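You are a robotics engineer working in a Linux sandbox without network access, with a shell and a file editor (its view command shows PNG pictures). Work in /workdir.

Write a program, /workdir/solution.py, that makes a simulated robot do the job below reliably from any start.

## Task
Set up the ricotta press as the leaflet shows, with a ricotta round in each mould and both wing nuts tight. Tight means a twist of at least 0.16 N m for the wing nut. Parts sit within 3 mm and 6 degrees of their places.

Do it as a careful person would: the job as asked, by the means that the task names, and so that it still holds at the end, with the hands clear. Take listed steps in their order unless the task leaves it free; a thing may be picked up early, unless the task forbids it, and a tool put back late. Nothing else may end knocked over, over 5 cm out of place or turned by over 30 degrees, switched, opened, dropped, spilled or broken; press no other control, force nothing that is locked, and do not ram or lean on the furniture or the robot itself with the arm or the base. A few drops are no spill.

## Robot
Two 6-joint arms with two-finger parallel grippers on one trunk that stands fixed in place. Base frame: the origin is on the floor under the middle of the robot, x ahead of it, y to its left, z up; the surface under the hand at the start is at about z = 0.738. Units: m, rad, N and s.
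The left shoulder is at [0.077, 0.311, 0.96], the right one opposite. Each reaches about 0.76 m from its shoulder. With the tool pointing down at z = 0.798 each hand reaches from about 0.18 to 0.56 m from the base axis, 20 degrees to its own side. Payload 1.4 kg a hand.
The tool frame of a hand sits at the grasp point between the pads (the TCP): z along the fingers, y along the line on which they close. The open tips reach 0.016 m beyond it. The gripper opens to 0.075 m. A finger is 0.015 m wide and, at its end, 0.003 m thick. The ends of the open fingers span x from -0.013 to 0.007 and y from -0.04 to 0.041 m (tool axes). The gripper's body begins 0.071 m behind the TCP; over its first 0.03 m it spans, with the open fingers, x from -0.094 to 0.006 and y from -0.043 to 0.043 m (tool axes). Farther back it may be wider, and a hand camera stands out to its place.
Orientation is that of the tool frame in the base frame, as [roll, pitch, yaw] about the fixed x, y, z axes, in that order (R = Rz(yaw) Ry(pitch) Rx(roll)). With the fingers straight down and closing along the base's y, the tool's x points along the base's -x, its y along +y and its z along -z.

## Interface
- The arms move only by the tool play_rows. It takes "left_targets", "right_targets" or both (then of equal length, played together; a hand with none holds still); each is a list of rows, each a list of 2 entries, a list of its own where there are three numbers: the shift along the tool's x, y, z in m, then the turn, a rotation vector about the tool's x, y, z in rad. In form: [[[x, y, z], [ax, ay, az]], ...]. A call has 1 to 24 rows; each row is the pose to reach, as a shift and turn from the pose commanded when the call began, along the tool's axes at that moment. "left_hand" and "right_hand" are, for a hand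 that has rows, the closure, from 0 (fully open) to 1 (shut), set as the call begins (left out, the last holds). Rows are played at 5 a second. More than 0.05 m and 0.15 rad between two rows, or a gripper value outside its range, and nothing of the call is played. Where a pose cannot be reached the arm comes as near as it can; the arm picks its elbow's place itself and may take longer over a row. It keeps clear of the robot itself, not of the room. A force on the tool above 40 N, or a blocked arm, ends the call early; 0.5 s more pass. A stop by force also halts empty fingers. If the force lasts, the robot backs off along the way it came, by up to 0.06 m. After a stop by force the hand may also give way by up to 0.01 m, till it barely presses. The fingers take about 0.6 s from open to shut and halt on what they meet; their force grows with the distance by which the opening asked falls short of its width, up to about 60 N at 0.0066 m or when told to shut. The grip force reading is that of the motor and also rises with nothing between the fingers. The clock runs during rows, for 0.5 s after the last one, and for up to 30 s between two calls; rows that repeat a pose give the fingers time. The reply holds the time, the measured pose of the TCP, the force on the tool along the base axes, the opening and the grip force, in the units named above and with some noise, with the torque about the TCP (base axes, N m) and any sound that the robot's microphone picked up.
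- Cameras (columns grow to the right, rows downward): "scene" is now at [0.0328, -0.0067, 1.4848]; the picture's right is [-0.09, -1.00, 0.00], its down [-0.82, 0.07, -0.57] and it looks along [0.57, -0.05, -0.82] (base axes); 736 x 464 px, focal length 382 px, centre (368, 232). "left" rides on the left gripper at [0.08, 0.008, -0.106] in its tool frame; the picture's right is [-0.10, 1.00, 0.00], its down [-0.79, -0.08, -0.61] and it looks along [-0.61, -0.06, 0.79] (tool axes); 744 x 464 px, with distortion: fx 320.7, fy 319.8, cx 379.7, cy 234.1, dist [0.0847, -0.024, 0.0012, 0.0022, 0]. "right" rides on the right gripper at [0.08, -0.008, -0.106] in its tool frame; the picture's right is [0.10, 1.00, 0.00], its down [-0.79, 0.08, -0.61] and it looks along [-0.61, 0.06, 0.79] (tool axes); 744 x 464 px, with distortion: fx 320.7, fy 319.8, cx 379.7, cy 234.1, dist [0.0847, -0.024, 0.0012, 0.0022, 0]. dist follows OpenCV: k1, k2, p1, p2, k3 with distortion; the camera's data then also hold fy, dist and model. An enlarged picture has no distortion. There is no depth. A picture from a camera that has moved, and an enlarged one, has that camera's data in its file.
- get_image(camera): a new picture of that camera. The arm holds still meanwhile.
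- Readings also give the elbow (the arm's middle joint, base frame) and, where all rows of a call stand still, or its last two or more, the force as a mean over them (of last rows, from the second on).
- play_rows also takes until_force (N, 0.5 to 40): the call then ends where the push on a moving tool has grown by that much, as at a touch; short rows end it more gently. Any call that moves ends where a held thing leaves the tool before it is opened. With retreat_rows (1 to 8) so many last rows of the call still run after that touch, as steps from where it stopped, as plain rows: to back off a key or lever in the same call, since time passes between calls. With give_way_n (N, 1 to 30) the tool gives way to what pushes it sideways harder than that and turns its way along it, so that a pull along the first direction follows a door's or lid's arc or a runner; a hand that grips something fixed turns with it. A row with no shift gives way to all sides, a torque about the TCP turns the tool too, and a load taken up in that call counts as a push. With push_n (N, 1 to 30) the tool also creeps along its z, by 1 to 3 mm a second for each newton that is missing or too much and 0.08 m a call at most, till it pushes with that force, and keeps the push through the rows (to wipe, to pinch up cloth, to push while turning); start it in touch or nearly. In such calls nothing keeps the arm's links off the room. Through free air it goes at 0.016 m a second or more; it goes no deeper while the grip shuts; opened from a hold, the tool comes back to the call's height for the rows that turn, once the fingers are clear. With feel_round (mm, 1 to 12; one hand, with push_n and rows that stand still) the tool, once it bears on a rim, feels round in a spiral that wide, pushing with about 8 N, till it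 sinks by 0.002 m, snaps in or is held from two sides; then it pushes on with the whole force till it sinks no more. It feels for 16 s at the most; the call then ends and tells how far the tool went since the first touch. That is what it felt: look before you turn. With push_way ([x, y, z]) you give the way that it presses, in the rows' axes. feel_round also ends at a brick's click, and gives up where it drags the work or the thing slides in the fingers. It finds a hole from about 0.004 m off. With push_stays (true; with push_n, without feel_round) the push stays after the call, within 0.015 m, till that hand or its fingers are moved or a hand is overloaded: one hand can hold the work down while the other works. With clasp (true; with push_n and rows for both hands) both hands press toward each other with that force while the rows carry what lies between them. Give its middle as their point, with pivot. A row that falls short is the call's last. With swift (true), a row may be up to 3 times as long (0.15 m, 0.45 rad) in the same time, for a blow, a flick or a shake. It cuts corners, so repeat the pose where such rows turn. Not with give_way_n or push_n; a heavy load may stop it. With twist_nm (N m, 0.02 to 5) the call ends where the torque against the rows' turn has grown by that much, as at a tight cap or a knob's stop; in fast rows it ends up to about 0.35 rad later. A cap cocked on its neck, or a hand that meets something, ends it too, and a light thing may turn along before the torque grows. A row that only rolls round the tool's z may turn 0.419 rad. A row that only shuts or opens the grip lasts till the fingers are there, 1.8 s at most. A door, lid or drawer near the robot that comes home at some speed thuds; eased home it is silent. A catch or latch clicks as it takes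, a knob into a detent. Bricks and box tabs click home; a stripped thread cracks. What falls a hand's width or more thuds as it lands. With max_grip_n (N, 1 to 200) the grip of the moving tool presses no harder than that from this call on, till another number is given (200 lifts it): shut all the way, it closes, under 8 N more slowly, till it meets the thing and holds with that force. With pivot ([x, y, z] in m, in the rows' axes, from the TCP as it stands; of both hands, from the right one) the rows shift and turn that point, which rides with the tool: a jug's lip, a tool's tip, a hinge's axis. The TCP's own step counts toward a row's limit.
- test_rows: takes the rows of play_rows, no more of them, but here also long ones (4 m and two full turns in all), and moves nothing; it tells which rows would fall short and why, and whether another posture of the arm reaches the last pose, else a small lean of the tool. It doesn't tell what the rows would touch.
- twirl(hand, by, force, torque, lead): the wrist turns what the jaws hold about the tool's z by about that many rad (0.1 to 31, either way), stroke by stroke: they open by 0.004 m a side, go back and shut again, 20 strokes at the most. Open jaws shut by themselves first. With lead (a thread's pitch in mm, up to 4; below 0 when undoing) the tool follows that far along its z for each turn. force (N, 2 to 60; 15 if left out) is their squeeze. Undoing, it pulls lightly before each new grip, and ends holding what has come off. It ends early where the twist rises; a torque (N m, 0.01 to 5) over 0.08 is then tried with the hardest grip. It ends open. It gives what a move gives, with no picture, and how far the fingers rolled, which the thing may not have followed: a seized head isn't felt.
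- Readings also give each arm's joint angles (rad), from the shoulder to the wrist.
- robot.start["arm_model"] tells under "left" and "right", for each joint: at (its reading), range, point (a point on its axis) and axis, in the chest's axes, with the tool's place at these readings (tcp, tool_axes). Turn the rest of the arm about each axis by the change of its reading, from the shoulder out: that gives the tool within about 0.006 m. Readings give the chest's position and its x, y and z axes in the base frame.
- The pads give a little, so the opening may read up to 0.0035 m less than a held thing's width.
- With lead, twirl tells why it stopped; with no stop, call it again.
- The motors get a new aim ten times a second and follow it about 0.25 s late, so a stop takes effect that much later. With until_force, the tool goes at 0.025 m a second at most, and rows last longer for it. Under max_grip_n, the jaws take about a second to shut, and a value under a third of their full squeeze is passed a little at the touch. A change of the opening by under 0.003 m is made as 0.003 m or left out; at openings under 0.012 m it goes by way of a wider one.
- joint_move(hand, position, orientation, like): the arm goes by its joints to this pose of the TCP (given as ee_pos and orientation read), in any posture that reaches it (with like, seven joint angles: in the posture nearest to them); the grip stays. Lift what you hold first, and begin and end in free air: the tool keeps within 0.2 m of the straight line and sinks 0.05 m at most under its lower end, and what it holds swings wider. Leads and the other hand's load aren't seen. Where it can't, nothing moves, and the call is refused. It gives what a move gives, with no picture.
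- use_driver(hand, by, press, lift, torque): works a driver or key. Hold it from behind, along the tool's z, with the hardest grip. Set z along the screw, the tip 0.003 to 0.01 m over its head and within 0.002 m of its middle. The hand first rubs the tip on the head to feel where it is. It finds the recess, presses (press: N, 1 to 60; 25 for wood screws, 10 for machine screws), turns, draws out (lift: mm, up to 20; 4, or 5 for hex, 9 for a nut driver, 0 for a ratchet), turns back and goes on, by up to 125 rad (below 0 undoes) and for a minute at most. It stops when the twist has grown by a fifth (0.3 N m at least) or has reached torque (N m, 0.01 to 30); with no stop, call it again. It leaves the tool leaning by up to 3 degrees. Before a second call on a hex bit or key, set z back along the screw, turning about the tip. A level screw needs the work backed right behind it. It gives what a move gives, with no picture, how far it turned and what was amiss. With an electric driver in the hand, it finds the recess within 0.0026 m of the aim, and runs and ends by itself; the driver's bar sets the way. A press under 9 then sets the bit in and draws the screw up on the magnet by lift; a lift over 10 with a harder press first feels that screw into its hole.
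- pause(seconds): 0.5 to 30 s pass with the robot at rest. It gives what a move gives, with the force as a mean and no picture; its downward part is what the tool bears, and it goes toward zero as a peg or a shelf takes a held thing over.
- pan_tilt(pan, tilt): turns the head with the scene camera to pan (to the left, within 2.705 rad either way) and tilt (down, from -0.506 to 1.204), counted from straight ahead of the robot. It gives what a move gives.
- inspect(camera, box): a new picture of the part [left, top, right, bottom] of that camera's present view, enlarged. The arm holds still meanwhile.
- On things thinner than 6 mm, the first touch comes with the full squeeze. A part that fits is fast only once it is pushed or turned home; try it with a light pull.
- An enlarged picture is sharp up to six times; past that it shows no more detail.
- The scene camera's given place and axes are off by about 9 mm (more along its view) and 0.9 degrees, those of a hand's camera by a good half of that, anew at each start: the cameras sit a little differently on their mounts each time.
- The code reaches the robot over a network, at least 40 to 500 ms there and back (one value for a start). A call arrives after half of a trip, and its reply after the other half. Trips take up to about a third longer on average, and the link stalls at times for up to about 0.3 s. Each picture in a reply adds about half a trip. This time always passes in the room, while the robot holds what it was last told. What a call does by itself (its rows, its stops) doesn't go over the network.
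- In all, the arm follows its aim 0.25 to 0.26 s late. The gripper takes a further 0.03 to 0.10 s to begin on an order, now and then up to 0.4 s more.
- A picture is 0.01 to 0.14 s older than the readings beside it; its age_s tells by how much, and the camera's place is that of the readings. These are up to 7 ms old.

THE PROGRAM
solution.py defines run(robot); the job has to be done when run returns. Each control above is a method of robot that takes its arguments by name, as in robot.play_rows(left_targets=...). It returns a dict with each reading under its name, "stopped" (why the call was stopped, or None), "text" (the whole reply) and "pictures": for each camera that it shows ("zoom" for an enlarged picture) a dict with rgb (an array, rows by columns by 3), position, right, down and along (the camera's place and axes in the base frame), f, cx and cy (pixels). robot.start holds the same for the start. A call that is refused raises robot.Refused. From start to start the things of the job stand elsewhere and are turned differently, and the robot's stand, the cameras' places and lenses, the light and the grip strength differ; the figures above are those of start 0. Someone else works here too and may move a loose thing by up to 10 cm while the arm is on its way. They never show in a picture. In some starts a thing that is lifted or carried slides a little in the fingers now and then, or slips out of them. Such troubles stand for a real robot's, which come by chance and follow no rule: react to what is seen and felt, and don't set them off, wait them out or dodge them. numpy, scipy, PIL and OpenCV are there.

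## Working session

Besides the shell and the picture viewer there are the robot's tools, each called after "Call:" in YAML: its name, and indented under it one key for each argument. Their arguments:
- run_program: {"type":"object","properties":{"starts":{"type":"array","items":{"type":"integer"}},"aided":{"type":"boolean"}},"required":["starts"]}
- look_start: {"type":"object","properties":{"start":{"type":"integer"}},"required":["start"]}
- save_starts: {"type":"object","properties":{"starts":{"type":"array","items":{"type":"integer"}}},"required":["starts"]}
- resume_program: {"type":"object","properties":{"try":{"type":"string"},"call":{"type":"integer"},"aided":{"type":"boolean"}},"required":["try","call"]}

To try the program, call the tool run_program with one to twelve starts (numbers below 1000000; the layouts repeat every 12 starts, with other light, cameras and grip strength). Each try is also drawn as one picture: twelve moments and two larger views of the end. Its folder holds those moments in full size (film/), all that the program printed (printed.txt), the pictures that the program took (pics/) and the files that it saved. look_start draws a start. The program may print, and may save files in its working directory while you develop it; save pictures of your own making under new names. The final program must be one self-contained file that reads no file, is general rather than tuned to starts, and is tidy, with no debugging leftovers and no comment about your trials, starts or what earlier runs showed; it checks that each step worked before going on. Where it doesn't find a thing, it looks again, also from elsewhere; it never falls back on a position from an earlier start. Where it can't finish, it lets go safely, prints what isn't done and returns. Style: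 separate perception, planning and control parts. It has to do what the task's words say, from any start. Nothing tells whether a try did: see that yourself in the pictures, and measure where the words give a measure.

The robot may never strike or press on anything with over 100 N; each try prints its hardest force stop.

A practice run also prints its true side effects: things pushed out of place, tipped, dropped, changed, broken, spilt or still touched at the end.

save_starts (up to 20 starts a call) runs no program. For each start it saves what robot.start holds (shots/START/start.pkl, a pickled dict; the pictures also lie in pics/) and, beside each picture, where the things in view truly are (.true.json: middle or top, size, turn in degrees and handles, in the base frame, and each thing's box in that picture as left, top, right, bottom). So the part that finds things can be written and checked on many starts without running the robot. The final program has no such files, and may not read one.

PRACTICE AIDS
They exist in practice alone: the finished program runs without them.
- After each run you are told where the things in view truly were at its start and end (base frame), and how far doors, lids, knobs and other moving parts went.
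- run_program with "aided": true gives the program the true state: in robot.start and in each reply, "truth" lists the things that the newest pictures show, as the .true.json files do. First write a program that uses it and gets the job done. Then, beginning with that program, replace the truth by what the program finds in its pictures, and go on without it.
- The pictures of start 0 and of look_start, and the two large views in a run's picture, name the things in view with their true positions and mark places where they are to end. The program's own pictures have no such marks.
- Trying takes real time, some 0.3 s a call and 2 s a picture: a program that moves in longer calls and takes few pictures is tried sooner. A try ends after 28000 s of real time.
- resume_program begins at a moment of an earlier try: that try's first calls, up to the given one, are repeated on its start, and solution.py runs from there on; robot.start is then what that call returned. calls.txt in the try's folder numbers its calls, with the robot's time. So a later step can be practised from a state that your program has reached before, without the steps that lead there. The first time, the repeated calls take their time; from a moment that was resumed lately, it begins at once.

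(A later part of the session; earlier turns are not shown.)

```bash
cd /workdir; python3 - <<'EOF'
import json,pickle
for i in (0,12,1,13,2,14,11,23):
    th=json.load(open(f'shots/{i}/pics/000_scene.true.json'))['things']
    s=pickle.load(open(f'shots/{i}/start.pkl','rb'))
    print(i,s['pictures']['scene']['f'],[(t['name'],t['centre'],t['size'],t['yaw']) for t in th if t['name'] in('press base','curd tray')])
EOF
cat > dev/kin1.py <<'EOF'
import numpy as np, json
from scipy.spatial.transform import Rotation as Rot
def Rz(a): return Rot.from_rotvec([0,0,a]).as_matrix()
def Ry(a): return Rot.from_rotvec([0,a,0]).as_matrix()
def Rx(a): return Rot.from_rotvec([a,0,0]).as_matrix()
R0=np.diag([-1.,1,-1])
L1=0.264; L2=np.hypot(.245,.06); A2=np.arctan2(.06,.245)
def ik(side,p,R):
    sg=1 if side=='left' else -1
    W=p-0.1663*R[:,2]-0.044*R[:,0]-np.array([0.06,0.3*sg,0.96])
    az=np.arctan2(W[1],W[0])
    M=Rz(-az)@R@R0.T   # = Ry(pitch) Rx(b) Rz(c)
    b=-np.arcsin(M[1,2]); pit=np.arctan2(M[0,2],M[2,2]); c=np.arctan2(M[1,0],M[1,1])
    r=np.hypot(W[0],W[1])-0.02+0.074*np.sin(pit); z=W[2]+0.074*np.cos(pit)
    d=np.hypot(r,z)
    if d>L1+L2: return None,d
    e=np.arccos((L1**2+d*d-L2**2)/(2*L1*d))
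    q2=np.pi/2-(np.arctan2(z,r)+e)
    fa=np.arctan2(z-L1*np.cos(q2),r-L1*np.sin(q2))
    q4=np.pi/2+(A2-fa)-q2
    q5=np.pi/2+pit-(A2-fa)
    q=np.array([-sg*az,q2,0,q4,q5,np.pi/2+sg*b,sg*c])
    return q,d
LO=np.array([-2.58309,-1.53589,0,0.03491,-1.53589,0.03491,-2.05949]);HI=np.array([3.01942,2.05949,0,3.05433,1.53589,3.10669,2.05949])
def ok(side,p,R,m=0.03,dmax=0.508):
    q,d=ik(side,p,R)
    if q is None or d>dmax: return False
    k=[0,1,3,4,5,6]
    return bool(np.all(q[k]>LO[k]+m) and np.all(q[k]<HI[k]-m))
def pose(yaw,tilt): return Rz(yaw)@Ry(-tilt)@R0
if __name__=='__main__':
    print(ik('right',np.array([0.3509,-0.1778,0.9648]),Rot.from_euler('xyz',[3.133,0,-3.136]).as_matrix()))
    print(ik('left',np.array([0.2629,0.4595,0.9978]),Rot.from_euler('xyz',[3.128,-0.003,-3.138]).as_matrix()))
    for z in (0.76,0.80,0.85,0.90,0.95,1.0):
      print('z',z)
      for yaw,tilts in ((0,(0,10,20,30,40,50)),(60,(0,20,40)),(90,(0,)),(115,(0,-20))):
        out=[]
        for t in tilts:
            rs=[r for r in np.arange(0.1,0.8,0.005) if ok('right',np.array([0.06+r,-0.3,z]),pose(np.radians(yaw),np.radians(t)))]
            out.append(f'{t}:{min(rs):.2f}-{max(rs):.3f}' if rs else f'{t}:none')
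        print('  yaw',yaw,' '.join(out))
    for i in range(12):
        th=json.load(open(f'shots/{i}/pics/000_scene.true.json'))['things']
        o=[]
        for t in th:
            c=np.array(t['centre'][:2])
            if t['name']=='press base':
                u=np.array([np.cos(np.radians(t['yaw'])),np.sin(np.radians(t['yaw']))])*t['size'][0]
                o.append('rings L %.2f %.2f R %.2f %.2f rods R %.2f %.2f L %.2f %.2f'%(*[np.linalg.norm(c+k*.16*u-[.06,.3]) for k in(-1,1)],*[np.linalg.norm(c+k*.16*u-[.06,-.3]) for k in(-1,1)],*[np.linalg.norm(c+k*.43*u-[.06,-.3]) for k in(-1,1)],*[np.linalg.norm(c+k*.43*u-[.06,.3]) for k in(-1,1)]))
            if t['name']=='cheese mould': o.append('M %.2f'%np.linalg.norm(c-[.06,.3]))
            if t['name']=='rod spacer': o.append('S %.2f'%np.linalg.norm(c-[.06,-.3]))
        print(i,*o)
EOF
python3 dev/kin1.py
```

```text
0 382.1 [('press base', [0.494, -0.077, 0.819], [0.222, 0.139, 0.161], 61.0), ('curd tray', [0.548, 0.227, 0.744], [0.186, 0.305, 0.012], -85.0)]
12 310.2 [('press base', [0.494, -0.077, 0.819], [0.222, 0.139, 0.161], 61.0), ('curd tray', [0.548, 0.227, 0.744], [0.186, 0.305, 0.012], -85.0)]
1 293.7 [('press base', [0.501, 0.029, 0.833], [0.252, 0.158, 0.184], -78.0), ('curd tray', [0.507, 0.293, 0.747], [0.201, 0.314, 0.012], -90.0)]
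13 380.7 [('press base', [0.501, 0.029, 0.833], [0.252, 0.158, 0.184], -78.0), ('curd tray', [0.507, 0.293, 0.747], [0.201, 0.314, 0.012], -90.0)]
2 290.6 [('press base', [0.535, -0.015, 0.839], [0.254, 0.159, 0.185], 149.0), ('curd tray', [0.558, 0.273, 0.752], [0.187, 0.317, 0.012], -110.0)]
14 288.8 [('press base', [0.535, -0.015, 0.839], [0.254, 0.159, 0.185], 149.0), ('curd tray', [0.558, 0.273, 0.752], [0.187, 0.317, 0.012], -110.0)]
11 339.0 [('press base', [0.566, -0.177, 0.833], [0.258, 0.161, 0.188], -102.0), ('curd tray', [0.503, 0.135, 0.744], [0.191, 0.303, 0.011], -107.0)]
23 366.4 [('press base', [0.566, -0.177, 0.833], [0.258, 0.161, 0.188], -102.0), ('curd tray', [0.503, 0.135, 0.744], [0.191, 0.303, 0.011], -107.0)]
(array([0.34674596, 0.322628  , 0.        , 1.50929506, 1.30679464,
       1.56269888, 0.34116495]), np.float64(0.4158027112942757))
(array([-0.56661126,  0.07991961,  0.        ,  1.67236466,  1.38458993,
        1.58389202, -0.56306989]), np.float64(0.3895143547266022))
z 0.76
  yaw 0 0:0.10-0.480 10:0.10-0.520 20:0.15-0.565 30:0.19-0.605 40:0.24-0.645 50:0.27-0.680
  yaw 60 0:0.10-0.500 20:0.12-0.545 40:0.11-0.580
  yaw 90 0:0.10-0.520
  yaw 115 0:0.12-0.540 -20:0.10-0.565
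z 0.8
  yaw 0 0:0.10-0.475 10:0.10-0.515 20:0.11-0.560 30:0.17-0.605 40:0.22-0.645 50:0.27-0.680
  yaw 60 0:0.10-0.495 20:0.10-0.540 40:0.10-0.575
  yaw 90 0:0.10-0.515
  yaw 115 0:0.10-0.535 -20:0.10-0.565
z 0.85
  yaw 0 0:0.10-0.465 10:0.10-0.505 20:0.10-0.550 30:0.10-0.595 40:0.12-0.635 50:0.23-0.675
  yaw 60 0:0.10-0.485 20:0.10-0.530 40:0.10-0.570
  yaw 90 0:0.10-0.505
  yaw 115 0:0.10-0.525 -20:0.10-0.555
z 0.9
  yaw 0 0:0.10-0.450 10:0.10-0.490 20:0.10-0.535 30:0.10-0.580 40:0.10-0.625 50:0.14-0.665
  yaw 60 0:0.10-0.470 20:0.10-0.510 40:0.10-0.555
  yaw 90 0:0.10-0.490
  yaw 115 0:0.10-0.510 -20:0.10-0.540
z 0.95
  yaw 0 0:0.10-0.410 10:0.10-0.465 20:0.10-0.510 30:0.10-0.555 40:0.10-0.605 50:0.11-0.650
  yaw 60 0:0.10-0.430 20:0.10-0.490 40:0.12-0.535
  yaw 90 0:0.10-0.450
  yaw 115 0:0.10-0.470 -20:0.10-0.520
z 1.0
  yaw 0 0:0.11-0.340 10:0.10-0.430 20:0.10-0.480 30:0.10-0.530 40:0.10-0.580 50:0.10-0.625
  yaw 60 0:0.13-0.360 20:0.12-0.450 40:0.15-0.505
  yaw 90 0:0.15-0.380
  yaw 115 0:0.17-0.400 -20:0.16-0.485
0 rings L 0.58 0.57 R 0.46 0.52 rods R 0.41 0.57 L 0.60 0.56 M 0.58 S 0.46 M 0.60 S 0.53
1 rings L 0.49 0.55 R 0.57 0.53 rods R 0.60 0.51 L 0.45 0.60 M 0.55 S 0.44 M 0.55 S 0.50
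2 rings L 0.61 0.53 R 0.57 0.54 rods R 0.61 0.51 L 0.68 0.46 M 0.61 S 0.50 M 0.59 S 0.56
3 rings L 0.50 0.48 R 0.47 0.54 rods R 0.41 0.60 L 0.53 0.47 M 0.52 S 0.41 M 0.50 S 0.48
4 rings L 0.45 0.52 R 0.62 0.62 rods R 0.63 0.62 L 0.39 0.57 M 0.54 S 0.53 M 0.51 S 0.60
5 rings L 0.49 0.53 R 0.47 0.55 rods R 0.41 0.61 L 0.46 0.57 M 0.57 S 0.44 M 0.58 S 0.51
6 rings L 0.55 0.59 R 0.51 0.46 rods R 0.56 0.43 L 0.53 0.63 M 0.57 S 0.45 M 0.58 S 0.52
7 rings L 0.59 0.52 R 0.47 0.41 rods R 0.52 0.36 L 0.65 0.47 M 0.52 S 0.40 M 0.54 S 0.47
8 rings L 0.60 0.54 R 0.47 0.50 rods R 0.45 0.54 L 0.65 0.50 M 0.56 S 0.43 M 0.57 S 0.50
9 rings L 0.53 0.58 R 0.51 0.46 rods R 0.56 0.43 L 0.50 0.62 M 0.51 S 0.45 M 0.52 S 0.51
10 rings L 0.47 0.53 R 0.52 0.51 rods R 0.54 0.51 L 0.41 0.59 M 0.47 S 0.46 M 0.47 S 0.53
11 rings L 0.67 0.72 R 0.54 0.50 rods R 0.58 0.48 L 0.64 0.76 M 0.57 S 0.45 M 0.57 S 0.51
```

```bash
cd /workdir; cat > solution.py <<'EOF'
import numpy as np, os, sys, time
from scipy.spatial.transform import Rotation as Rot
np.set_printoptions(precision=4,suppress=True,linewidth=160)
def Rz(a): return Rot.from_rotvec([0,0,a]).as_matrix()
def Ry(a): return Rot.from_rotvec([0,a,0]).as_matrix()
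R0=np.diag([-1.,1,-1])
def pose(yaw,tilt): return Rz(np.radians(yaw))@Ry(-np.radians(tilt))@R0
class H:
    def __init__(s,robot,side):
        s.r=robot;s.side=side;s.upd(robot.start)
    def upd(s,r):
        s.last=r
        s.p=np.array(r[s.side+'_ee_pos']);s.R=Rot.from_euler('xyz',r[s.side+'_orientation']).as_matrix()
        return r
    def rel(s,dp,dR=np.eye(3),step=0.03,hold=0,**kw):
        d=s.R.T@np.array(dp,float);w=s.R.T@Rot.from_matrix(dR).as_rotvec()
        n=int(max(1,np.ceil(np.linalg.norm(d)/step),np.ceil(np.linalg.norm(w)/0.14)))
        rows=[[list(d*k/n),list(w*k/n)] for k in list(range(1,n+1))+[n]*hold]
        return s.upd(s.r.play_rows(**{s.side+'_targets':rows},**kw))
    def to(s,p,R,**kw):
        return s.rel(np.array(p)-s.p,R@s.R.T,**kw)
    def show(s,tag=''):
        r=s.last
        print(tag,r['time_s'],s.p,np.degrees(r[s.side+'_orientation']),r[s.side+'_force'],r[s.side+'_moment'],r[s.side+'_opening'],r[s.side+'_finger_force'],r['stopped'],list(r['pictures']))
def run(robot):
    print(os.getcwd(), os.listdir('.'), os.path.exists('/workdir/dev/kin1.py'), [m for m in dir(robot) if not m.startswith('_')])
    h=H(robot,'right')
    h.to([0.36,-0.2,1.0],pose(20,0));h.show('a')
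    print(h.last['text'][-300:])
    for d in (0.001,0.001,0.001,0.001,-0.001,-0.001,-0.001,-0.001,0.003,-0.003,0.01,-0.01):
        p=h.p.copy();h.rel([d,0,0]);print('x',d,(h.p-p)*1000,h.last['right_force'])
    for d in (0.001,0.001,0.001,0.001,-0.001,-0.001,-0.001,-0.001,0.003,-0.003,0.01,-0.01):
        p=h.p.copy();h.rel([0,d,0]);print('y',d,(h.p-p)*1000,h.last['right_force'])
    for d in (0.001,0.001,0.001,0.001,-0.001,-0.001,-0.001,-0.001,0.003,-0.003,0.01,-0.01):
        p=h.p.copy();h.rel([0,0,d]);print('z',d,(h.p-p)*1000,h.last['right_force'])
    rod=np.array([0.494,-0.077])-0.097*np.array([np.cos(np.radians(61)),np.sin(np.radians(61))])
    h.to([*rod,0.94],pose(20,0));h.show('above rod')
    robot.get_image(camera='right')
    robot.inspect(camera='right',box=[250,100,500,300])
    h.to([*rod,0.875],pose(20,0));h.show('at rod')
    robot.get_image(camera='right')
    h.rel([0,0,0],right_hand=1.0,hold=3);h.show('gripped')
    robot.get_image(camera='right')
    for i in range(4):
        h.rel([-0.02,0.0,0],step=0.01);h.show('drag')
    r=robot.get_image(camera='scene')
    print([t for t in r['truth'] if t['name']=='press base'])
    h.rel([0,0,0],right_hand=0.0,hold=3);h.show('open')
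    h.rel([0,0,0.08]);h.show('up')
EOF
```

```text
(no output)
```

Call:
run_program:
  starts: [0]
  aided: true

```text
start 0: the program ran to its end; ended at 57 s after 51 calls; force stops 0; side effects: none; picture: runs/004_start0/film.png
truly, at the start (base frame, m): press base middle [0.494, -0.077, 0.819], turned 61.0 degrees; cheese mould middle [0.64, 0.278, 0.77], turned -85.0 degrees; ricotta round middle [0.544, 0.269, 0.762], turned -85.0 degrees; wooden follower middle [0.448, 0.26, 0.765], turned -85.0 degrees; rod spacer middle [0.513, -0.392, 0.751], turned -99.0 degrees; cheese mould middle [0.648, 0.193, 0.77], turned -85.0 degrees; ricotta round middle [0.552, 0.184, 0.762], turned -85.0 degrees; wooden follower middle [0.455, 0.175, 0.765], turned -85.0 degrees; rod spacer middle [0.576, -0.402, 0.751], turned -99.0 degrees; pressing bar middle [0.489, -0.322, 0.75], turned -9.0 degrees; wing nut middle [0.445, -0.381, 0.752], turned -99.0 degrees; wing nut middle [0.381, -0.372, 0.752], turned -99.0 degrees; press bar tray middle [0.483, -0.357, 0.744], turned -99.0 degrees; curd tray middle [0.548, 0.227, 0.744], turned -85.0 degrees
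truly, at the end (base frame, m): press base middle [0.469, -0.093, 0.819], turned 51.0 degrees; cheese mould middle [0.64, 0.278, 0.77], turned -85.0 degrees; ricotta round middle [0.544, 0.269, 0.762], turned -85.0 degrees; wooden follower middle [0.448, 0.26, 0.765], turned -85.0 degrees; rod spacer middle [0.513, -0.392, 0.751], turned -99.0 degrees; cheese mould middle [0.648, 0.193, 0.77], turned -85.0 degrees; ricotta round middle [0.552, 0.184, 0.762], turned -85.0 degrees; wooden follower middle [0.455, 0.175, 0.765], turned -85.0 degrees; rod spacer middle [0.576, -0.402, 0.751], turned -99.0 degrees; pressing bar middle [0.489, -0.322, 0.75], turned -9.0 degrees; wing nut middle [0.445, -0.381, 0.752], turned -99.0 degrees; wing nut middle [0.381, -0.372, 0.752], turned -99.0 degrees; press bar tray middle [0.483, -0.357, 0.744], turned -99.0 degrees; leaflet middle [0.793, -0.158, 0.871], turned -101.0 degrees; curd tray middle [0.548, 0.227, 0.744], turned -85.0 degrees
1 [-1.5 -0.7 -1.7] [-1.2, -0.4, -0.6]
x 0.003 [0.2 0.2 0. ] [-2.2, -0.4, -1.1]
x -0.003 [-0.1 -0.1  0.2] [0.1, 0.5, -1.0]
x 0.01 [7.5 0.1 2. ] [-5.8, -1.3, -2.1]
x -0.01 [-7.8 -1.2 -4.8] [2.7, 0.4, 1.5]
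y 0.001 [-0.4  0.5 -0.1] [1.4, 0.4, -0.6]
y 0.001 [ 0.4  0.8 -0.3] [4.1, 1.3, 1.8]
y 0.001 [-0.3  0.8  0.1] [-0.1, 0.1, -0.7]
y 0.001 [-0.1  0.5  0. ] [-1.2, -0.1, -1.2]
y -0.001 [ 0.  -0.2  0.1] [-0.7, -0.7, -1.5]
y -0.001 [ 0.2 -0.3  0. ] [1.3, -0.1, -0.2]
y -0.001 [ 0.1 -0.5  0. ] [-0.5, 0.3, -0.6]
y -0.001 [ 0.1 -0.6  0.2] [0.8, 1.4, 0.5]
y 0.003 [-0.2  1.6 -0.4] [0.5, -0.2, 0.4]
y -0.003 [ 0.3 -1.3 -0.3] [2.7, 0.7, 0.8]
y 0.01 [-2.5  7.5  0. ] [-0.5, -0.6, -0.7]
y -0.01 [ 1.5 -7.   0.7] [0.8, 0.3, -0.6]
z 0.001 [-0.3  0.   0.1] [-0.2, -0.4, 0.1]
z 0.001 [0.8 0.  1.9] [-1.4, -0.8, -1.3]
z 0.001 [-0.3 -0.9  0.5] [-1.5, 0.1, -1.1]
z 0.001 [0.  0.2 0.5] [-1.4, 0.2, -1.5]
z -0.001 [-0.2  0.2  0.2] [-0.1, 0.9, -1.0]
z -0.001 [ 0.4 -0.1 -0.3] [1.4, 1.4, 0.8]
z -0.001 [ 0.7  0.2 -0.2] [1.3, 0.8, 0.7]
z -0.001 [-0.4  0.  -0.5] [1.6, 0.4, 0.9]
z 0.003 [-0.3 -0.4  1. ] [2.4, 1.3, 1.4]
z -0.003 [ 0.2  0.4 -0.2] [1.1, 1.4, 1.0]
z 0.01 [-1.3 -0.5  6.8] [-1.1, -0.5, -2.5]
z -0.01 [ 1.2  0.2 -8.2] [4.1, 1.9, 1.3]
above rod 41.8 [ 0.4468 -0.1635  0.9455] [ 179.7942    0.9167 -159.7979] [-6.9, -3.0, -2.4] [0.02, -0.04, -0.02] 0.0751 0.0 None []
at rod 44.4 [ 0.4502 -0.1612  0.8771] [ 180.0233    0.5157 -160.0271] [-0.6, -0.1, 1.2] [0.02, 0.04, 0.04] 0.0751 0.0 None []
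gripped 47.0 [ 0.4478 -0.1556  0.8764] [ 179.9087    0.1719 -159.6833] [-1.4, 2.6, 4.5] [-0.44, -0.34, 0.07] 0.007 60.1 None []
drag 48.9 [ 0.4452 -0.1551  0.8774] [-179.3931    3.6096 -160.199 ] [7.4, 2.7, 4.4] [-0.4, 0.05, -0.02] 0.007 60.0 None []
drag 50.1 [ 0.4423 -0.153   0.8778] [-178.8774    7.2766 -160.199 ] [8.6, 1.8, 4.0] [-0.24, 0.09, -0.04] 0.0067 60.0 None []
drag 51.4 [ 0.4271 -0.1545  0.8776] [-178.4764    7.9068 -160.4855] [8.8, 3.3, -0.8] [-0.05, -0.01, -0.04] 0.0067 60.6 None []
drag 52.7 [ 0.4036 -0.1549  0.877 ] [-178.4191    6.8755 -160.4855] [7.9, 0.9, 0.5] [-0.01, -0.05, -0.04] 0.007 60.0 None []
[{'name': 'press base', 'centre': [0.469, -0.092, 0.819], 'size': [0.222, 0.139, 0.161], 'yaw': 51.0, 'tilt': 0, 'foot_top_z': [0.738, 0.899]}]
open 55.3 [ 0.3714 -0.1621  0.8761] [-178.992    -0.4584 -159.9698] [1.9, 0.1, 0.0] [-0.03, -0.03, 0.0] 0.0751 0.1 None []
up 56.8 [ 0.3679 -0.166   0.9528] [-178.8774   -1.3178 -160.199 ] [-1.6, -0.2, -1.9] [-0.01, -0.06, -0.03] 0.0751 0.0 None []
```

```bash
cd /workdir; head -40 runs/004_start0/printed.txt | cut -c1-600; ls runs/004_start0/pics
```

```text
/workdir/runs/004_start0 ['.link', 'solution.py', 'printed.txt', 'pics'] True ['Refused', 'start']
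a 1.3 [ 0.359  -0.1996  0.9998] [ 179.7942    0.2865 -160.3709] [-4.2, -0.6, -2.4] [0.05, -0.03, -0.04] 0.0751 0.0 None []
ht_joint angles: [0.325, 0.339, 0.0, 1.347, 1.45, 1.567, -0.017]
right_elbow: [0.1619, -0.2659, 1.209]
right joints allow a turn about the tool's z of: [2.094, -2.094]
chest position: [0.0001, -0.0, 0.96]
chest axes: [[1.0, 0.0, 0.0], [0.0, 1.0, 0.0], [0.0, 0.0, 1.0]]
head pan, tilt: [-0.086, 0.963]
x 0.001 [1.  0.6 1. ] [-2.3, -1.4, -1.5]
x 0.001 [0.  0.  0.1] [-2.5, -0.6, -0.4]
x 0.001 [ 0.8  0.1 -0.1] [-2.4, -1.0, -1.0]
x 0.001 [0.8 0.5 0.4] [-2.9, -0.6, -1.6]
x -0.001 [ 0.  -0.3  0.2] [-2.1, -0.4, -0.6]
x -0.001 [-0.1  0.2  0. ] [-0.6, 1.2, -0.3]
x -0.001 [0.  0.2 0. ] [0.4, 0.7, 0.6]
x -0.001 [-1.5 -0.7 -1.7] [-1.2, -0.4, -0.6]
x 0.003 [0.2 0.2 0. ] [-2.2, -0.4, -1.1]
x -0.003 [-0.1 -0.1  0.2] [0.1, 0.5, -1.0]
x 0.01 [7.5 0.1 2. ] [-5.8, -1.3, -2.1]
x -0.01 [-7.8 -1.2 -4.8] [2.7, 0.4, 1.5]
y 0.001 [-0.4  0.5 -0.1] [1.4, 0.4, -0.6]
y 0.001 [ 0.4  0.8 -0.3] [4.1, 1.3, 1.8]
y 0.001 [-0.3  0.8  0.1] [-0.1, 0.1, -0.7]
y 0.001 [-0.1  0.5  0. ] [-1.2, -0.1, -1.2]
y -0.001 [ 0.  -0.2  0.1] [-0.7, -0.7, -1.5]
y -0.001 [ 0.2 -0.3  0. ] [1.3, -0.1, -0.2]
y -0.001 [ 0.1 -0.5  0. ] [-0.5, 0.3, -0.6]
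y -0.001 [ 0.1 -0.6  0.2] [0.8, 1.4, 0.5]
y 0.003 [-0.2  1.6 -0.4] [0.5, -0.2, 0.4]
y -0.003 [ 0.3 -1.3 -0.3] [2.7, 0.7, 0.8]
y 0.01 [-2.5  7.5  0. ] [-0.5, -0.6, -0.7]
y -0.01 [ 1.5 -7.   0.7] [0.8, 0.3, -0.6]
z 0.001 [-0.3  0.   0.1] [-0.2, -0.4, 0.1]
z 0.001 [0.8 0.  1.9] [-1.4, -0.8, -1.3]
z 0.001 [-0.3 -0.9  0.5] [-1.5, 0.1, -1.1]
z 0.001 [0.  0.2 0.5] [-1.4, 0.2, -1.5]
z -0.001 [-0.2  0.2  0.2] [-0.1, 0.9, -1.0]
z -0.001 [ 0.4 -0.1 -0.3] [1.4, 1.4, 0.8]
z -0.001 [ 0.7  0.2 -0.2] [1.3, 0.8, 0.7]
z -0.001 [-0.4  0.  -0.5] [1.6, 0.4, 0.9]
000_left.json
000_left.png
000_right.json
000_right.png
000_scene.json
000_scene.png
046_right.json
046_right.png
047_zoom.json
047_zoom.png
050_right.json
050_right.png
052_right.json
052_right.png
058_scene.json
058_scene.png
```

```bash
cd /workdir; python3 - <<'EOF'
import cv2,glob,numpy as np
f=[x for x in sorted(glob.glob('runs/004_start0/pics/*.png')) if '/000' not in x and 'scene' not in x]
ims=[cv2.resize(cv2.imread(x),(744,464)) for x in f]
cv2.imwrite('/tmp/a.png',np.vstack([np.hstack(ims[:2]),np.hstack(ims[2:4])]))
EOF
```

```text
(no output)
```

View /tmp/a.png

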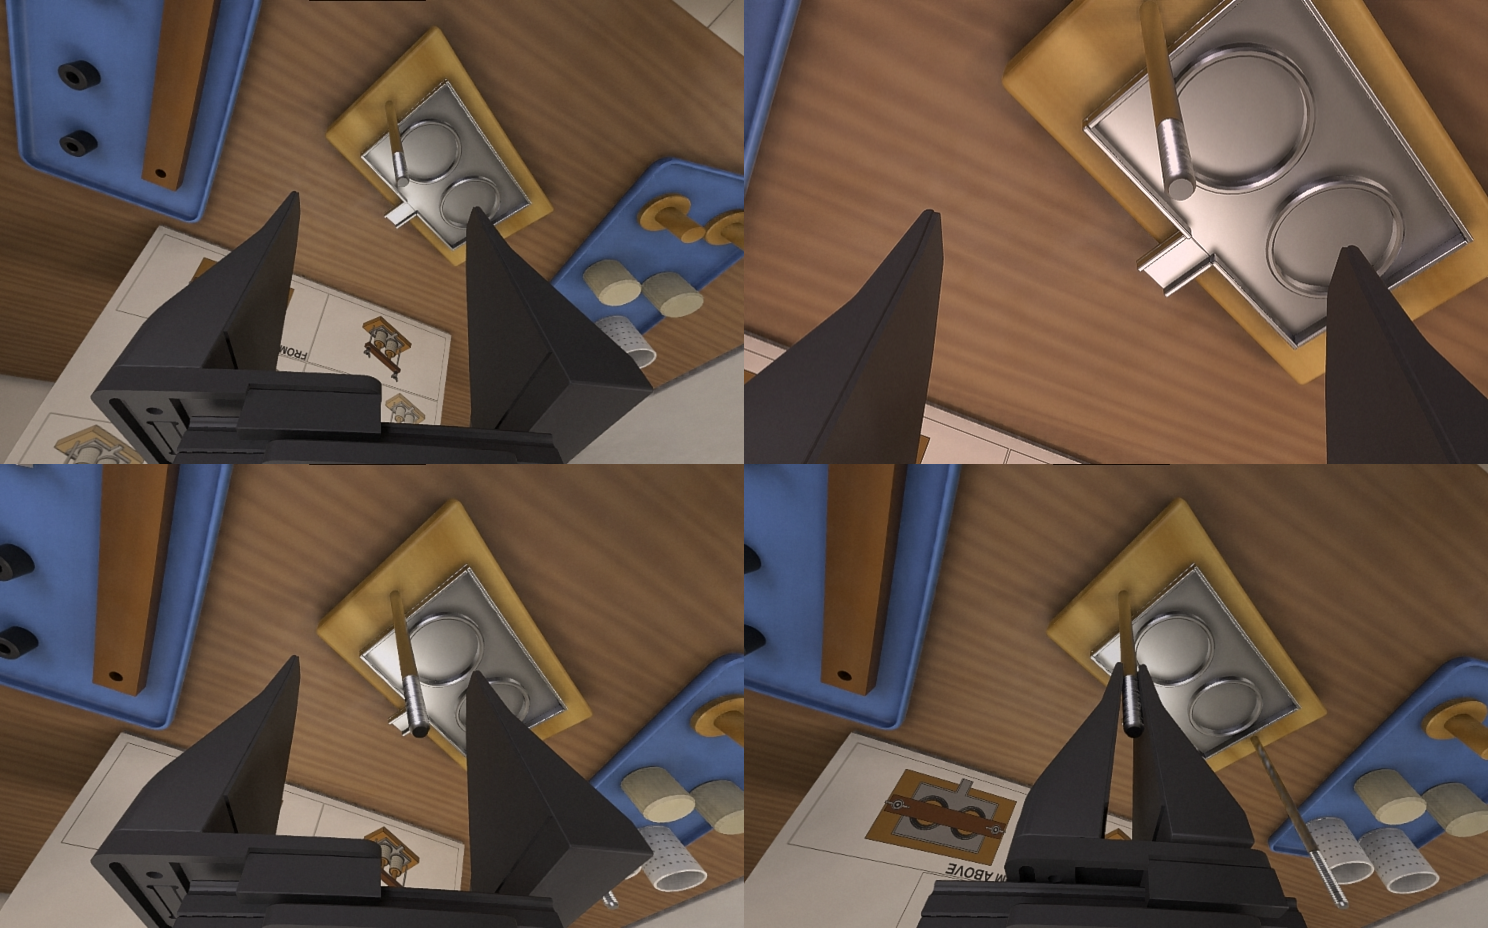

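```bash
cd /workdir
cat > dev/lib0.py <<'EOF'
import numpy as np, pickle, sys
sys.path.insert(0,'/workdir/dev')
from scipy.spatial.transform import Rotation as Rot
from kin1 import ik, ok, Rz, Ry, Rx, R0
np.set_printoptions(precision=4,suppress=True,linewidth=160)
def pose(yaw,tilt,roll=0): return Rz(np.radians(yaw))@Ry(-np.radians(tilt))@Rx(np.radians(roll))@R0
class Rec:
    def __init__(s,robot):
        s._r=robot;s.start=robot.start;s.Refused=robot.Refused;s.log=[('start',{},robot.start)]
    def __getattr__(s,n):
        def f(**kw):
            r=getattr(s._r,n)(**kw);s.log.append((n,kw,r));return r
        return f
    def save(s): pickle.dump(s.log,open('log.pkl','wb'))
class H:
    def __init__(s,robot,side):
        s.r=robot;s.side=side;s.upd(robot.start)
    def upd(s,r):
        s.last=r
        s.p=np.array(r[s.side+'_ee_pos']);s.R=Rot.from_euler('xyz',r[s.side+'_orientation']).as_matrix()
        return r
    def rel(s,dp,dR=np.eye(3),step=0.03,hold=0,rstep=0.14,**kw):
        d=s.R.T@np.array(dp,float);w=s.R.T@Rot.from_matrix(dR).as_rotvec()
        n=int(max(1,np.ceil(np.linalg.norm(d)/step),np.ceil(np.linalg.norm(w)/rstep)))
        rows=[[list(d*k/n),list(w*k/n)] for k in list(range(1,n+1))+[n]*hold]
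        return s.upd(s.r.play_rows(**{s.side+'_targets':rows},**kw))
    def to(s,p,R,**kw):
        return s.rel(np.array(p)-s.p,R@s.R.T,**kw)
    def jm(s,p,R):
        return s.upd(s.r.joint_move(hand=s.side,position=list(map(float,p)),orientation=list(Rot.from_matrix(R).as_euler('xyz'))))
    def show(s,tag=''):
        r=s.last
        print(tag,r['time_s'],s.p,np.round(np.degrees(r[s.side+'_orientation']),1),r[s.side+'_force'],r[s.side+'_moment'],r[s.side+'_opening'],r[s.side+'_finger_force'],r['stopped'])
def look(target,dist,R,ang=22):
    d=R@np.array([-np.sin(np.radians(ang)),0,np.cos(np.radians(ang))])
    return np.array(target)-dist*d-R@np.array([0.08,0,-0.106])
EOF
cat > solution.py <<'EOF'
import sys; sys.path.insert(0,'/workdir/dev')
from lib0 import *
def run(robot):
    robot=Rec(robot)
    try: main(robot)
    finally: robot.save()
def main(robot):
    T={}
    for t in robot.start['truth']: T.setdefault(t['name'],[]).append(t)
    b=T['press base'][0];z0=b['foot_top_z'][0];top=b['foot_top_z'][1]
    L=H(robot,'left');R=H(robot,'right')
    park={'left':[0.22,0.5,1.0],'right':[0.22,-0.5,1.0]}
    L.jm(park['left'],pose(0,0));R.jm(park['right'],pose(0,0))
    r=robot.get_image(camera='scene');P=r['pictures']['scene']
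    def box(c,half):
        d=np.array(c)-P['position'];z=d@P['along']
        u=P['cx']+P['f']*(d@P['right'])/z;v=P['cy']+P['f']*(d@P['down'])/z;h=P['f']*half/z
        return [float(u-h),float(v-h*.63),float(u+h),float(v+h*.63)]
    robot.inspect(camera='scene',box=box(b['centre'],0.22))
    for n in('curd tray','press bar tray'): robot.inspect(camera='scene',box=box(T[n][0]['centre'],0.27))
    robot.inspect(camera='scene',box=box([b['centre'][0],b['centre'][1],z0],0.52))
    c=np.array([*b['centre'][:2],z0+0.04])
    for h in (L,R):
        az=np.degrees(np.arctan2(c[1]-(0.3 if h is L else -0.3),c[0]-0.06))
        for dy,tilt,dist in ((0,5,.32),(0,20,.30),(0,35,.33),(50,10,.32),(50,25,.33),(90,10,.32),(-50,10,.32),(-50,25,.33),(-90,10,.32)):
            Rt=pose(az+dy,tilt);p=look(c,dist,Rt)
            if not ok(h.side,p,Rt) or p[2]<top+0.025: print('skip',h.side,dy,tilt,p);continue
            h.to([*p[:2],max(p[2],h.p[2])],Rt);h.to(p,Rt);h.show()
            robot.inspect(camera=h.side,box=[170,0,590,262])
        h.to(h.p+[0,0,.04],h.R);h.jm(park[h.side],pose(0,0))
    for h,names in ((L,('cheese mould','ricotta round','wooden follower')),(R,('rod spacer','wing nut','pressing bar'))):
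        for n in names:
            t=T[n][0];c=np.array(t['centre'])
            az=np.degrees(np.arctan2(c[1]-(0.3 if h is L else -0.3),c[0]-0.06))
            for dy,tilt,dist in ((0,5,.22),(0,28,.24),(60,20,.24),(-60,20,.24)):
                Rt=pose(az+dy,tilt);p=look(c,dist,Rt,27)
                if not ok(h.side,p,Rt) or p[2]<z0+0.1: print('skip',h.side,n,dy,tilt,p);continue
                h.to([*p[:2],max(p[2],h.p[2])],Rt);h.to(p,Rt);h.show(n)
                robot.inspect(camera=h.side,box=[270,105,490,243] if n!='pressing bar' else [100,0,660,350])
        h.to(h.p+[0,0,.1],h.R);h.jm(park[h.side],pose(0,0))
        for cl in (0,0.3,0.6,1.0):
            h.rel([0,0,0],hold=2,**{h.side+'_hand':cl});h.show('fingers')
            robot.inspect(camera=h.side,box=[220,140,540,340])
        h.rel([0,0,0],hold=2,**{h.side+'_hand':0})
        robot.get_image(camera=h.side)
EOF
```

```text
(no output)
```

Call:
run_program:
  starts: [3]
  aided: true

```text
start 3: the program ran to its end; ended at 142 s after 101 calls; force stops 0; side effects: none; picture: runs/005_start3/film.png
truly, at the start (base frame, m): press base middle [0.453, 0.01, 0.836], turned 71.0 degrees; cheese mould middle [0.581, 0.341, 0.778], turned -103.0 degrees; ricotta round middle [0.491, 0.362, 0.77], turned -103.0 degrees; wooden follower middle [0.401, 0.382, 0.773], turned -103.0 degrees; rod spacer middle [0.474, -0.283, 0.757], turned -102.0 degrees; cheese mould middle [0.562, 0.254, 0.778], turned -103.0 degrees; ricotta round middle [0.471, 0.274, 0.77], turned -103.0 degrees; wooden follower middle [0.381, 0.295, 0.773], turned -103.0 degrees; rod spacer middle [0.542, -0.298, 0.757], turned -102.0 degrees; pressing bar middle [0.451, -0.214, 0.755], turned -12.0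 degrees; wing nut middle [0.401, -0.267, 0.758], turned -102.0 degrees; wing nut middle [0.334, -0.252, 0.758], turned -102.0 degrees; press bar tray middle [0.444, -0.247, 0.748], turned -102.0 degrees; curd tray middle [0.481, 0.318, 0.748], turned -103.0 degrees
truly, at the end (base frame, m): press base middle [0.453, 0.01, 0.836], turned 71.0 degrees; cheese mould middle [0.581, 0.341, 0.778], turned -103.0 degrees; ricotta round middle [0.491, 0.362, 0.77], turned -103.0 degrees; wooden follower middle [0.401, 0.382, 0.773], turned -103.0 degrees; rod spacer middle [0.474, -0.283, 0.757], turned -102.0 degrees; cheese mould middle [0.562, 0.254, 0.778], turned -103.0 degrees; ricotta round middle [0.471, 0.274, 0.77], turned -103.0 degrees; wooden follower middle [0.409, 0.281, 0.773], turned -102.0 degrees; rod spacer middle [0.542, -0.298, 0.757], turned -102.0 degrees; pressing bar middle [0.451, -0.214, 0.755], turned -12.0 degrees; wing nut middle [0.401, -0.267, 0.758], turned -102.0 degrees; wing nut middle [0.334, -0.252, 0.758], turned -102.0 degrees; curd tray middle [0.481, 0.318, 0.748], turned -103.0 degrees; press bar tray middle [0.444, -0.247, 0.748], turned -102.0 degrees
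75 0.1 None
wooden follower 60.5 [0.3262 0.3638 0.8568] [-179.9   28.7 -166.3] [1.1, 1.0, 1.6] [-0.07, 0.04, -0.02] 0.075 0.0 None
wooden follower 64.6 [0.3828 0.3199 0.8641] [ 179.7   19.9 -106.6] [-1.4, 1.3, -0.1] [-0.03, 0.0, -0.02] 0.075 0.1 None
wooden follower 70.0 [0.3573 0.4286 0.865 ] [179.9  19.8 133.4] [-2.5, -2.5, -0.8] [0.04, 0.04, 0.04] 0.075 0.1 None
fingers 74.9 [0.221  0.5001 0.9973] [-179.7   -0.2  179.6] [0.2, 0.6, -0.3] [-0.03, -0.01, -0.04] 0.075 0.1 None
fingers 77.0 [0.221  0.4998 0.9973] [-179.7   -0.2  179.8] [0.2, 0.4, -0.7] [-0.02, -0.02, -0.01] 0.053 0.1 None
fingers 79.2 [0.2212 0.4997 0.9973] [-179.8   -0.2  179.7] [0.6, 0.4, -0.2] [0.01, -0.03, 0.02] 0.03 0.2 None
fingers 81.4 [0.2212 0.4995 0.9973] [-179.8   -0.3 -180. ] [-0.1, 1.0, -0.4] [-0.02, -0.03, -0.02] 0.0 43.1 None
rod spacer 89.4 [ 0.4461 -0.2842  0.8494] [ 179.8    5.3 -177.8] [1.5, 0.6, 2.0] [0.03, 0.03, -0.03] 0.075 0.0 None
skip right rod spacer 0 28 [ 0.3979 -0.2861  0.8386]
rod spacer 93.6 [ 0.446  -0.3399  0.8484] [ 179.9   19.9 -117.6] [4.6, -1.0, -0.2] [-0.06, 0.03, -0.04] 0.075 0.0 None
rod spacer 99.0 [ 0.4385 -0.229   0.8482] [179.8  20.  122.2] [-2.1, -0.5, 0.4] [-0.03, -0.01, 0.01] 0.075 0.1 None
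wing nut 103.3 [ 0.3732 -0.2692  0.8458] [ 179.9    4.5 -174.6] [2.0, 1.4, -0.2] [-0.01, 0.0, -0.02] 0.075 0.0 None
skip right wing nut 0 28 [ 0.3252 -0.2743  0.8396]
wing nut 107.5 [ 0.372  -0.326   0.8488] [ 179.9   20.1 -114.4] [-1.9, 0.6, -0.7] [-0.06, -0.04, -0.02] 0.075 0.1 None
wing nut 112.9 [ 0.3639 -0.2146  0.8497] [-179.7   19.9  125.6] [-1.8, -1.1, 0.6] [0.06, 0.04, 0.03] 0.075 0.0 None
pressing bar 117.3 [ 0.4243 -0.2195  0.8435] [-179.9    4.9 -167.4] [-4.9, 0.0, -0.3] [-0.01, -0.03, -0.01] 0.075 0.1 None
skip right pressing bar 0 28 [ 0.3766 -0.2304  0.8366]
pressing bar 121.3 [ 0.4323 -0.2764  0.8462] [ 179.8   20.3 -107.4] [2.3, 0.6, -1.1] [-0.04, -0.02, -0.03] 0.075 0.0 None
pressing bar 126.7 [ 0.4075 -0.167   0.8459] [-179.6   19.8  132.4] [-3.5, -0.5, -0.5] [0.0, -0.01, 0.02] 0.075 0.1 None
fingers 132.1 [ 0.2217 -0.5022  0.999 ] [-179.8   -0.2  179.9] [2.0, -1.7, -0.7] [-0.03, 0.01, -0.03] 0.075 0.1 None
fingers 134.2 [ 0.2219 -0.5021  0.999 ] [-179.7   -0.3 -180. ] [0.7, -1.6, 0.7] [-0.02, 0.01, -0.02] 0.053 0.0 None
fingers 136.4 [ 0.2216 -0.5014  0.9991] [180.   -0.2 179.9] [1.8, -1.4, 1.0] [0.0, 0.02, -0.02] 0.03 0.0 None
fingers 138.6 [ 0.2216 -0.5011  0.9991] [ 180.    -0.3 -180. ] [0.9, -0.1, 0.9] [0.01, 0.06, 0.01] 0.0 42.9 None
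```

```bash
cd /workdir; ls -d runs/*; grep -c . runs/*start3/printed.txt; grep skip runs/*start3/printed.txt; ls runs/*start3/pics | grep png | tr '\n' ' '
```

```text
runs/002_start0
runs/004_start0
runs/005_start3
50
skip left 0 5 [0.4077 0.0435 0.9685]
skip left 0 20 [0.3811 0.063  0.9327]
skip left 0 35 [0.332  0.0993 0.9208]
skip left 50 25 [ 0.3324 -0.0191  0.9448]
skip left 90 10 [ 0.41   -0.0482  0.9629]
skip left -50 25 [0.4453 0.1338 0.9448]
skip left -90 10 [0.496  0.0682 0.9629]
skip right 0 5 [ 0.4088 -0.0249  0.9685]
skip right 0 20 [ 0.3829 -0.0453  0.9327]
skip right 0 35 [ 0.3349 -0.0832  0.9208]
skip right 50 10 [ 0.4508 -0.0623  0.9629]
skip right 50 25 [ 0.4492 -0.114   0.9448]
skip right 90 10 [ 0.4978 -0.0468  0.9629]
skip right -50 10 [0.3821 0.0247 0.9629]
skip right -50 25 [0.3315 0.0352 0.9448]
skip right -90 10 [0.4082 0.0668 0.9629]
skip left cheese mould 0 5 [0.5534 0.3388 0.8659]
skip right rod spacer 0 28 [ 0.3979 -0.2861  0.8386]
skip right wing nut 0 28 [ 0.3252 -0.2743  0.8396]
skip right pressing bar 0 28 [ 0.3766 -0.2304  0.8366]
000_left.png 000_right.png 000_scene.png 003_scene.png 004_zoom.png 005_zoom.png 006_zoom.png 007_zoom.png 011_zoom.png 015_zoom.png 024_zoom.png 027_zoom.png 031_zoom.png 035_zoom.png 038_zoom.png 042_zoom.png 046_zoom.png 050_zoom.png 053_zoom.png 057_zoom.png 061_zoom.png 066_zoom.png 068_zoom.png 070_zoom.png 073_zoom.png 075_left.png 079_zoom.png 083_zoom.png 087_zoom.png 091_zoom.png 094_zoom.png 098_zoom.png 101_zoom.png 105_zoom.png 109_zoom.png 113_zoom.png 116_zoom.png 118_zoom.png 120_zoom.png 122_right.png 
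```

```bash
cd /workdir; cat > dev/sheet.py <<'EOF'
import cv2,sys,numpy as np
def sheet(files,out,cols=2,w=736):
    ims=[]
    for f in files:
        im=cv2.imread(f) if isinstance(f,str) else f
        h=int(w*464/736); k=min(w/im.shape[1],h/im.shape[0])
        im=cv2.resize(im,None,fx=k,fy=k,interpolation=cv2.INTER_AREA)
        c=np.zeros((h,w,3),np.uint8);c[:im.shape[0],:im.shape[1]]=im[:h,:w]
        if isinstance(f,str): cv2.putText(c,f.split('/')[-1][:-4],(5,16),0,0.5,(0,255,255),1)
        ims.append(c)
    while len(ims)%cols: ims.append(np.zeros_like(ims[0]))
    cv2.imwrite(out,np.vstack([np.hstack(ims[i:i+cols]) for i in range(0,len(ims),cols)]))
if __name__=='__main__':
    sheet(sys.argv[4:],sys.argv[1],int(sys.argv[2]),int(sys.argv[3]))
EOF
cd runs/005_start3/pics; python3 /workdir/dev/sheet.py /tmp/a.png 2 736 004_zoom.png 011_zoom.png 031_zoom.png 046_zoom.png 061_zoom.png 083_zoom.png 094_zoom.png 098_zoom.png
```

```text
(no output)
```

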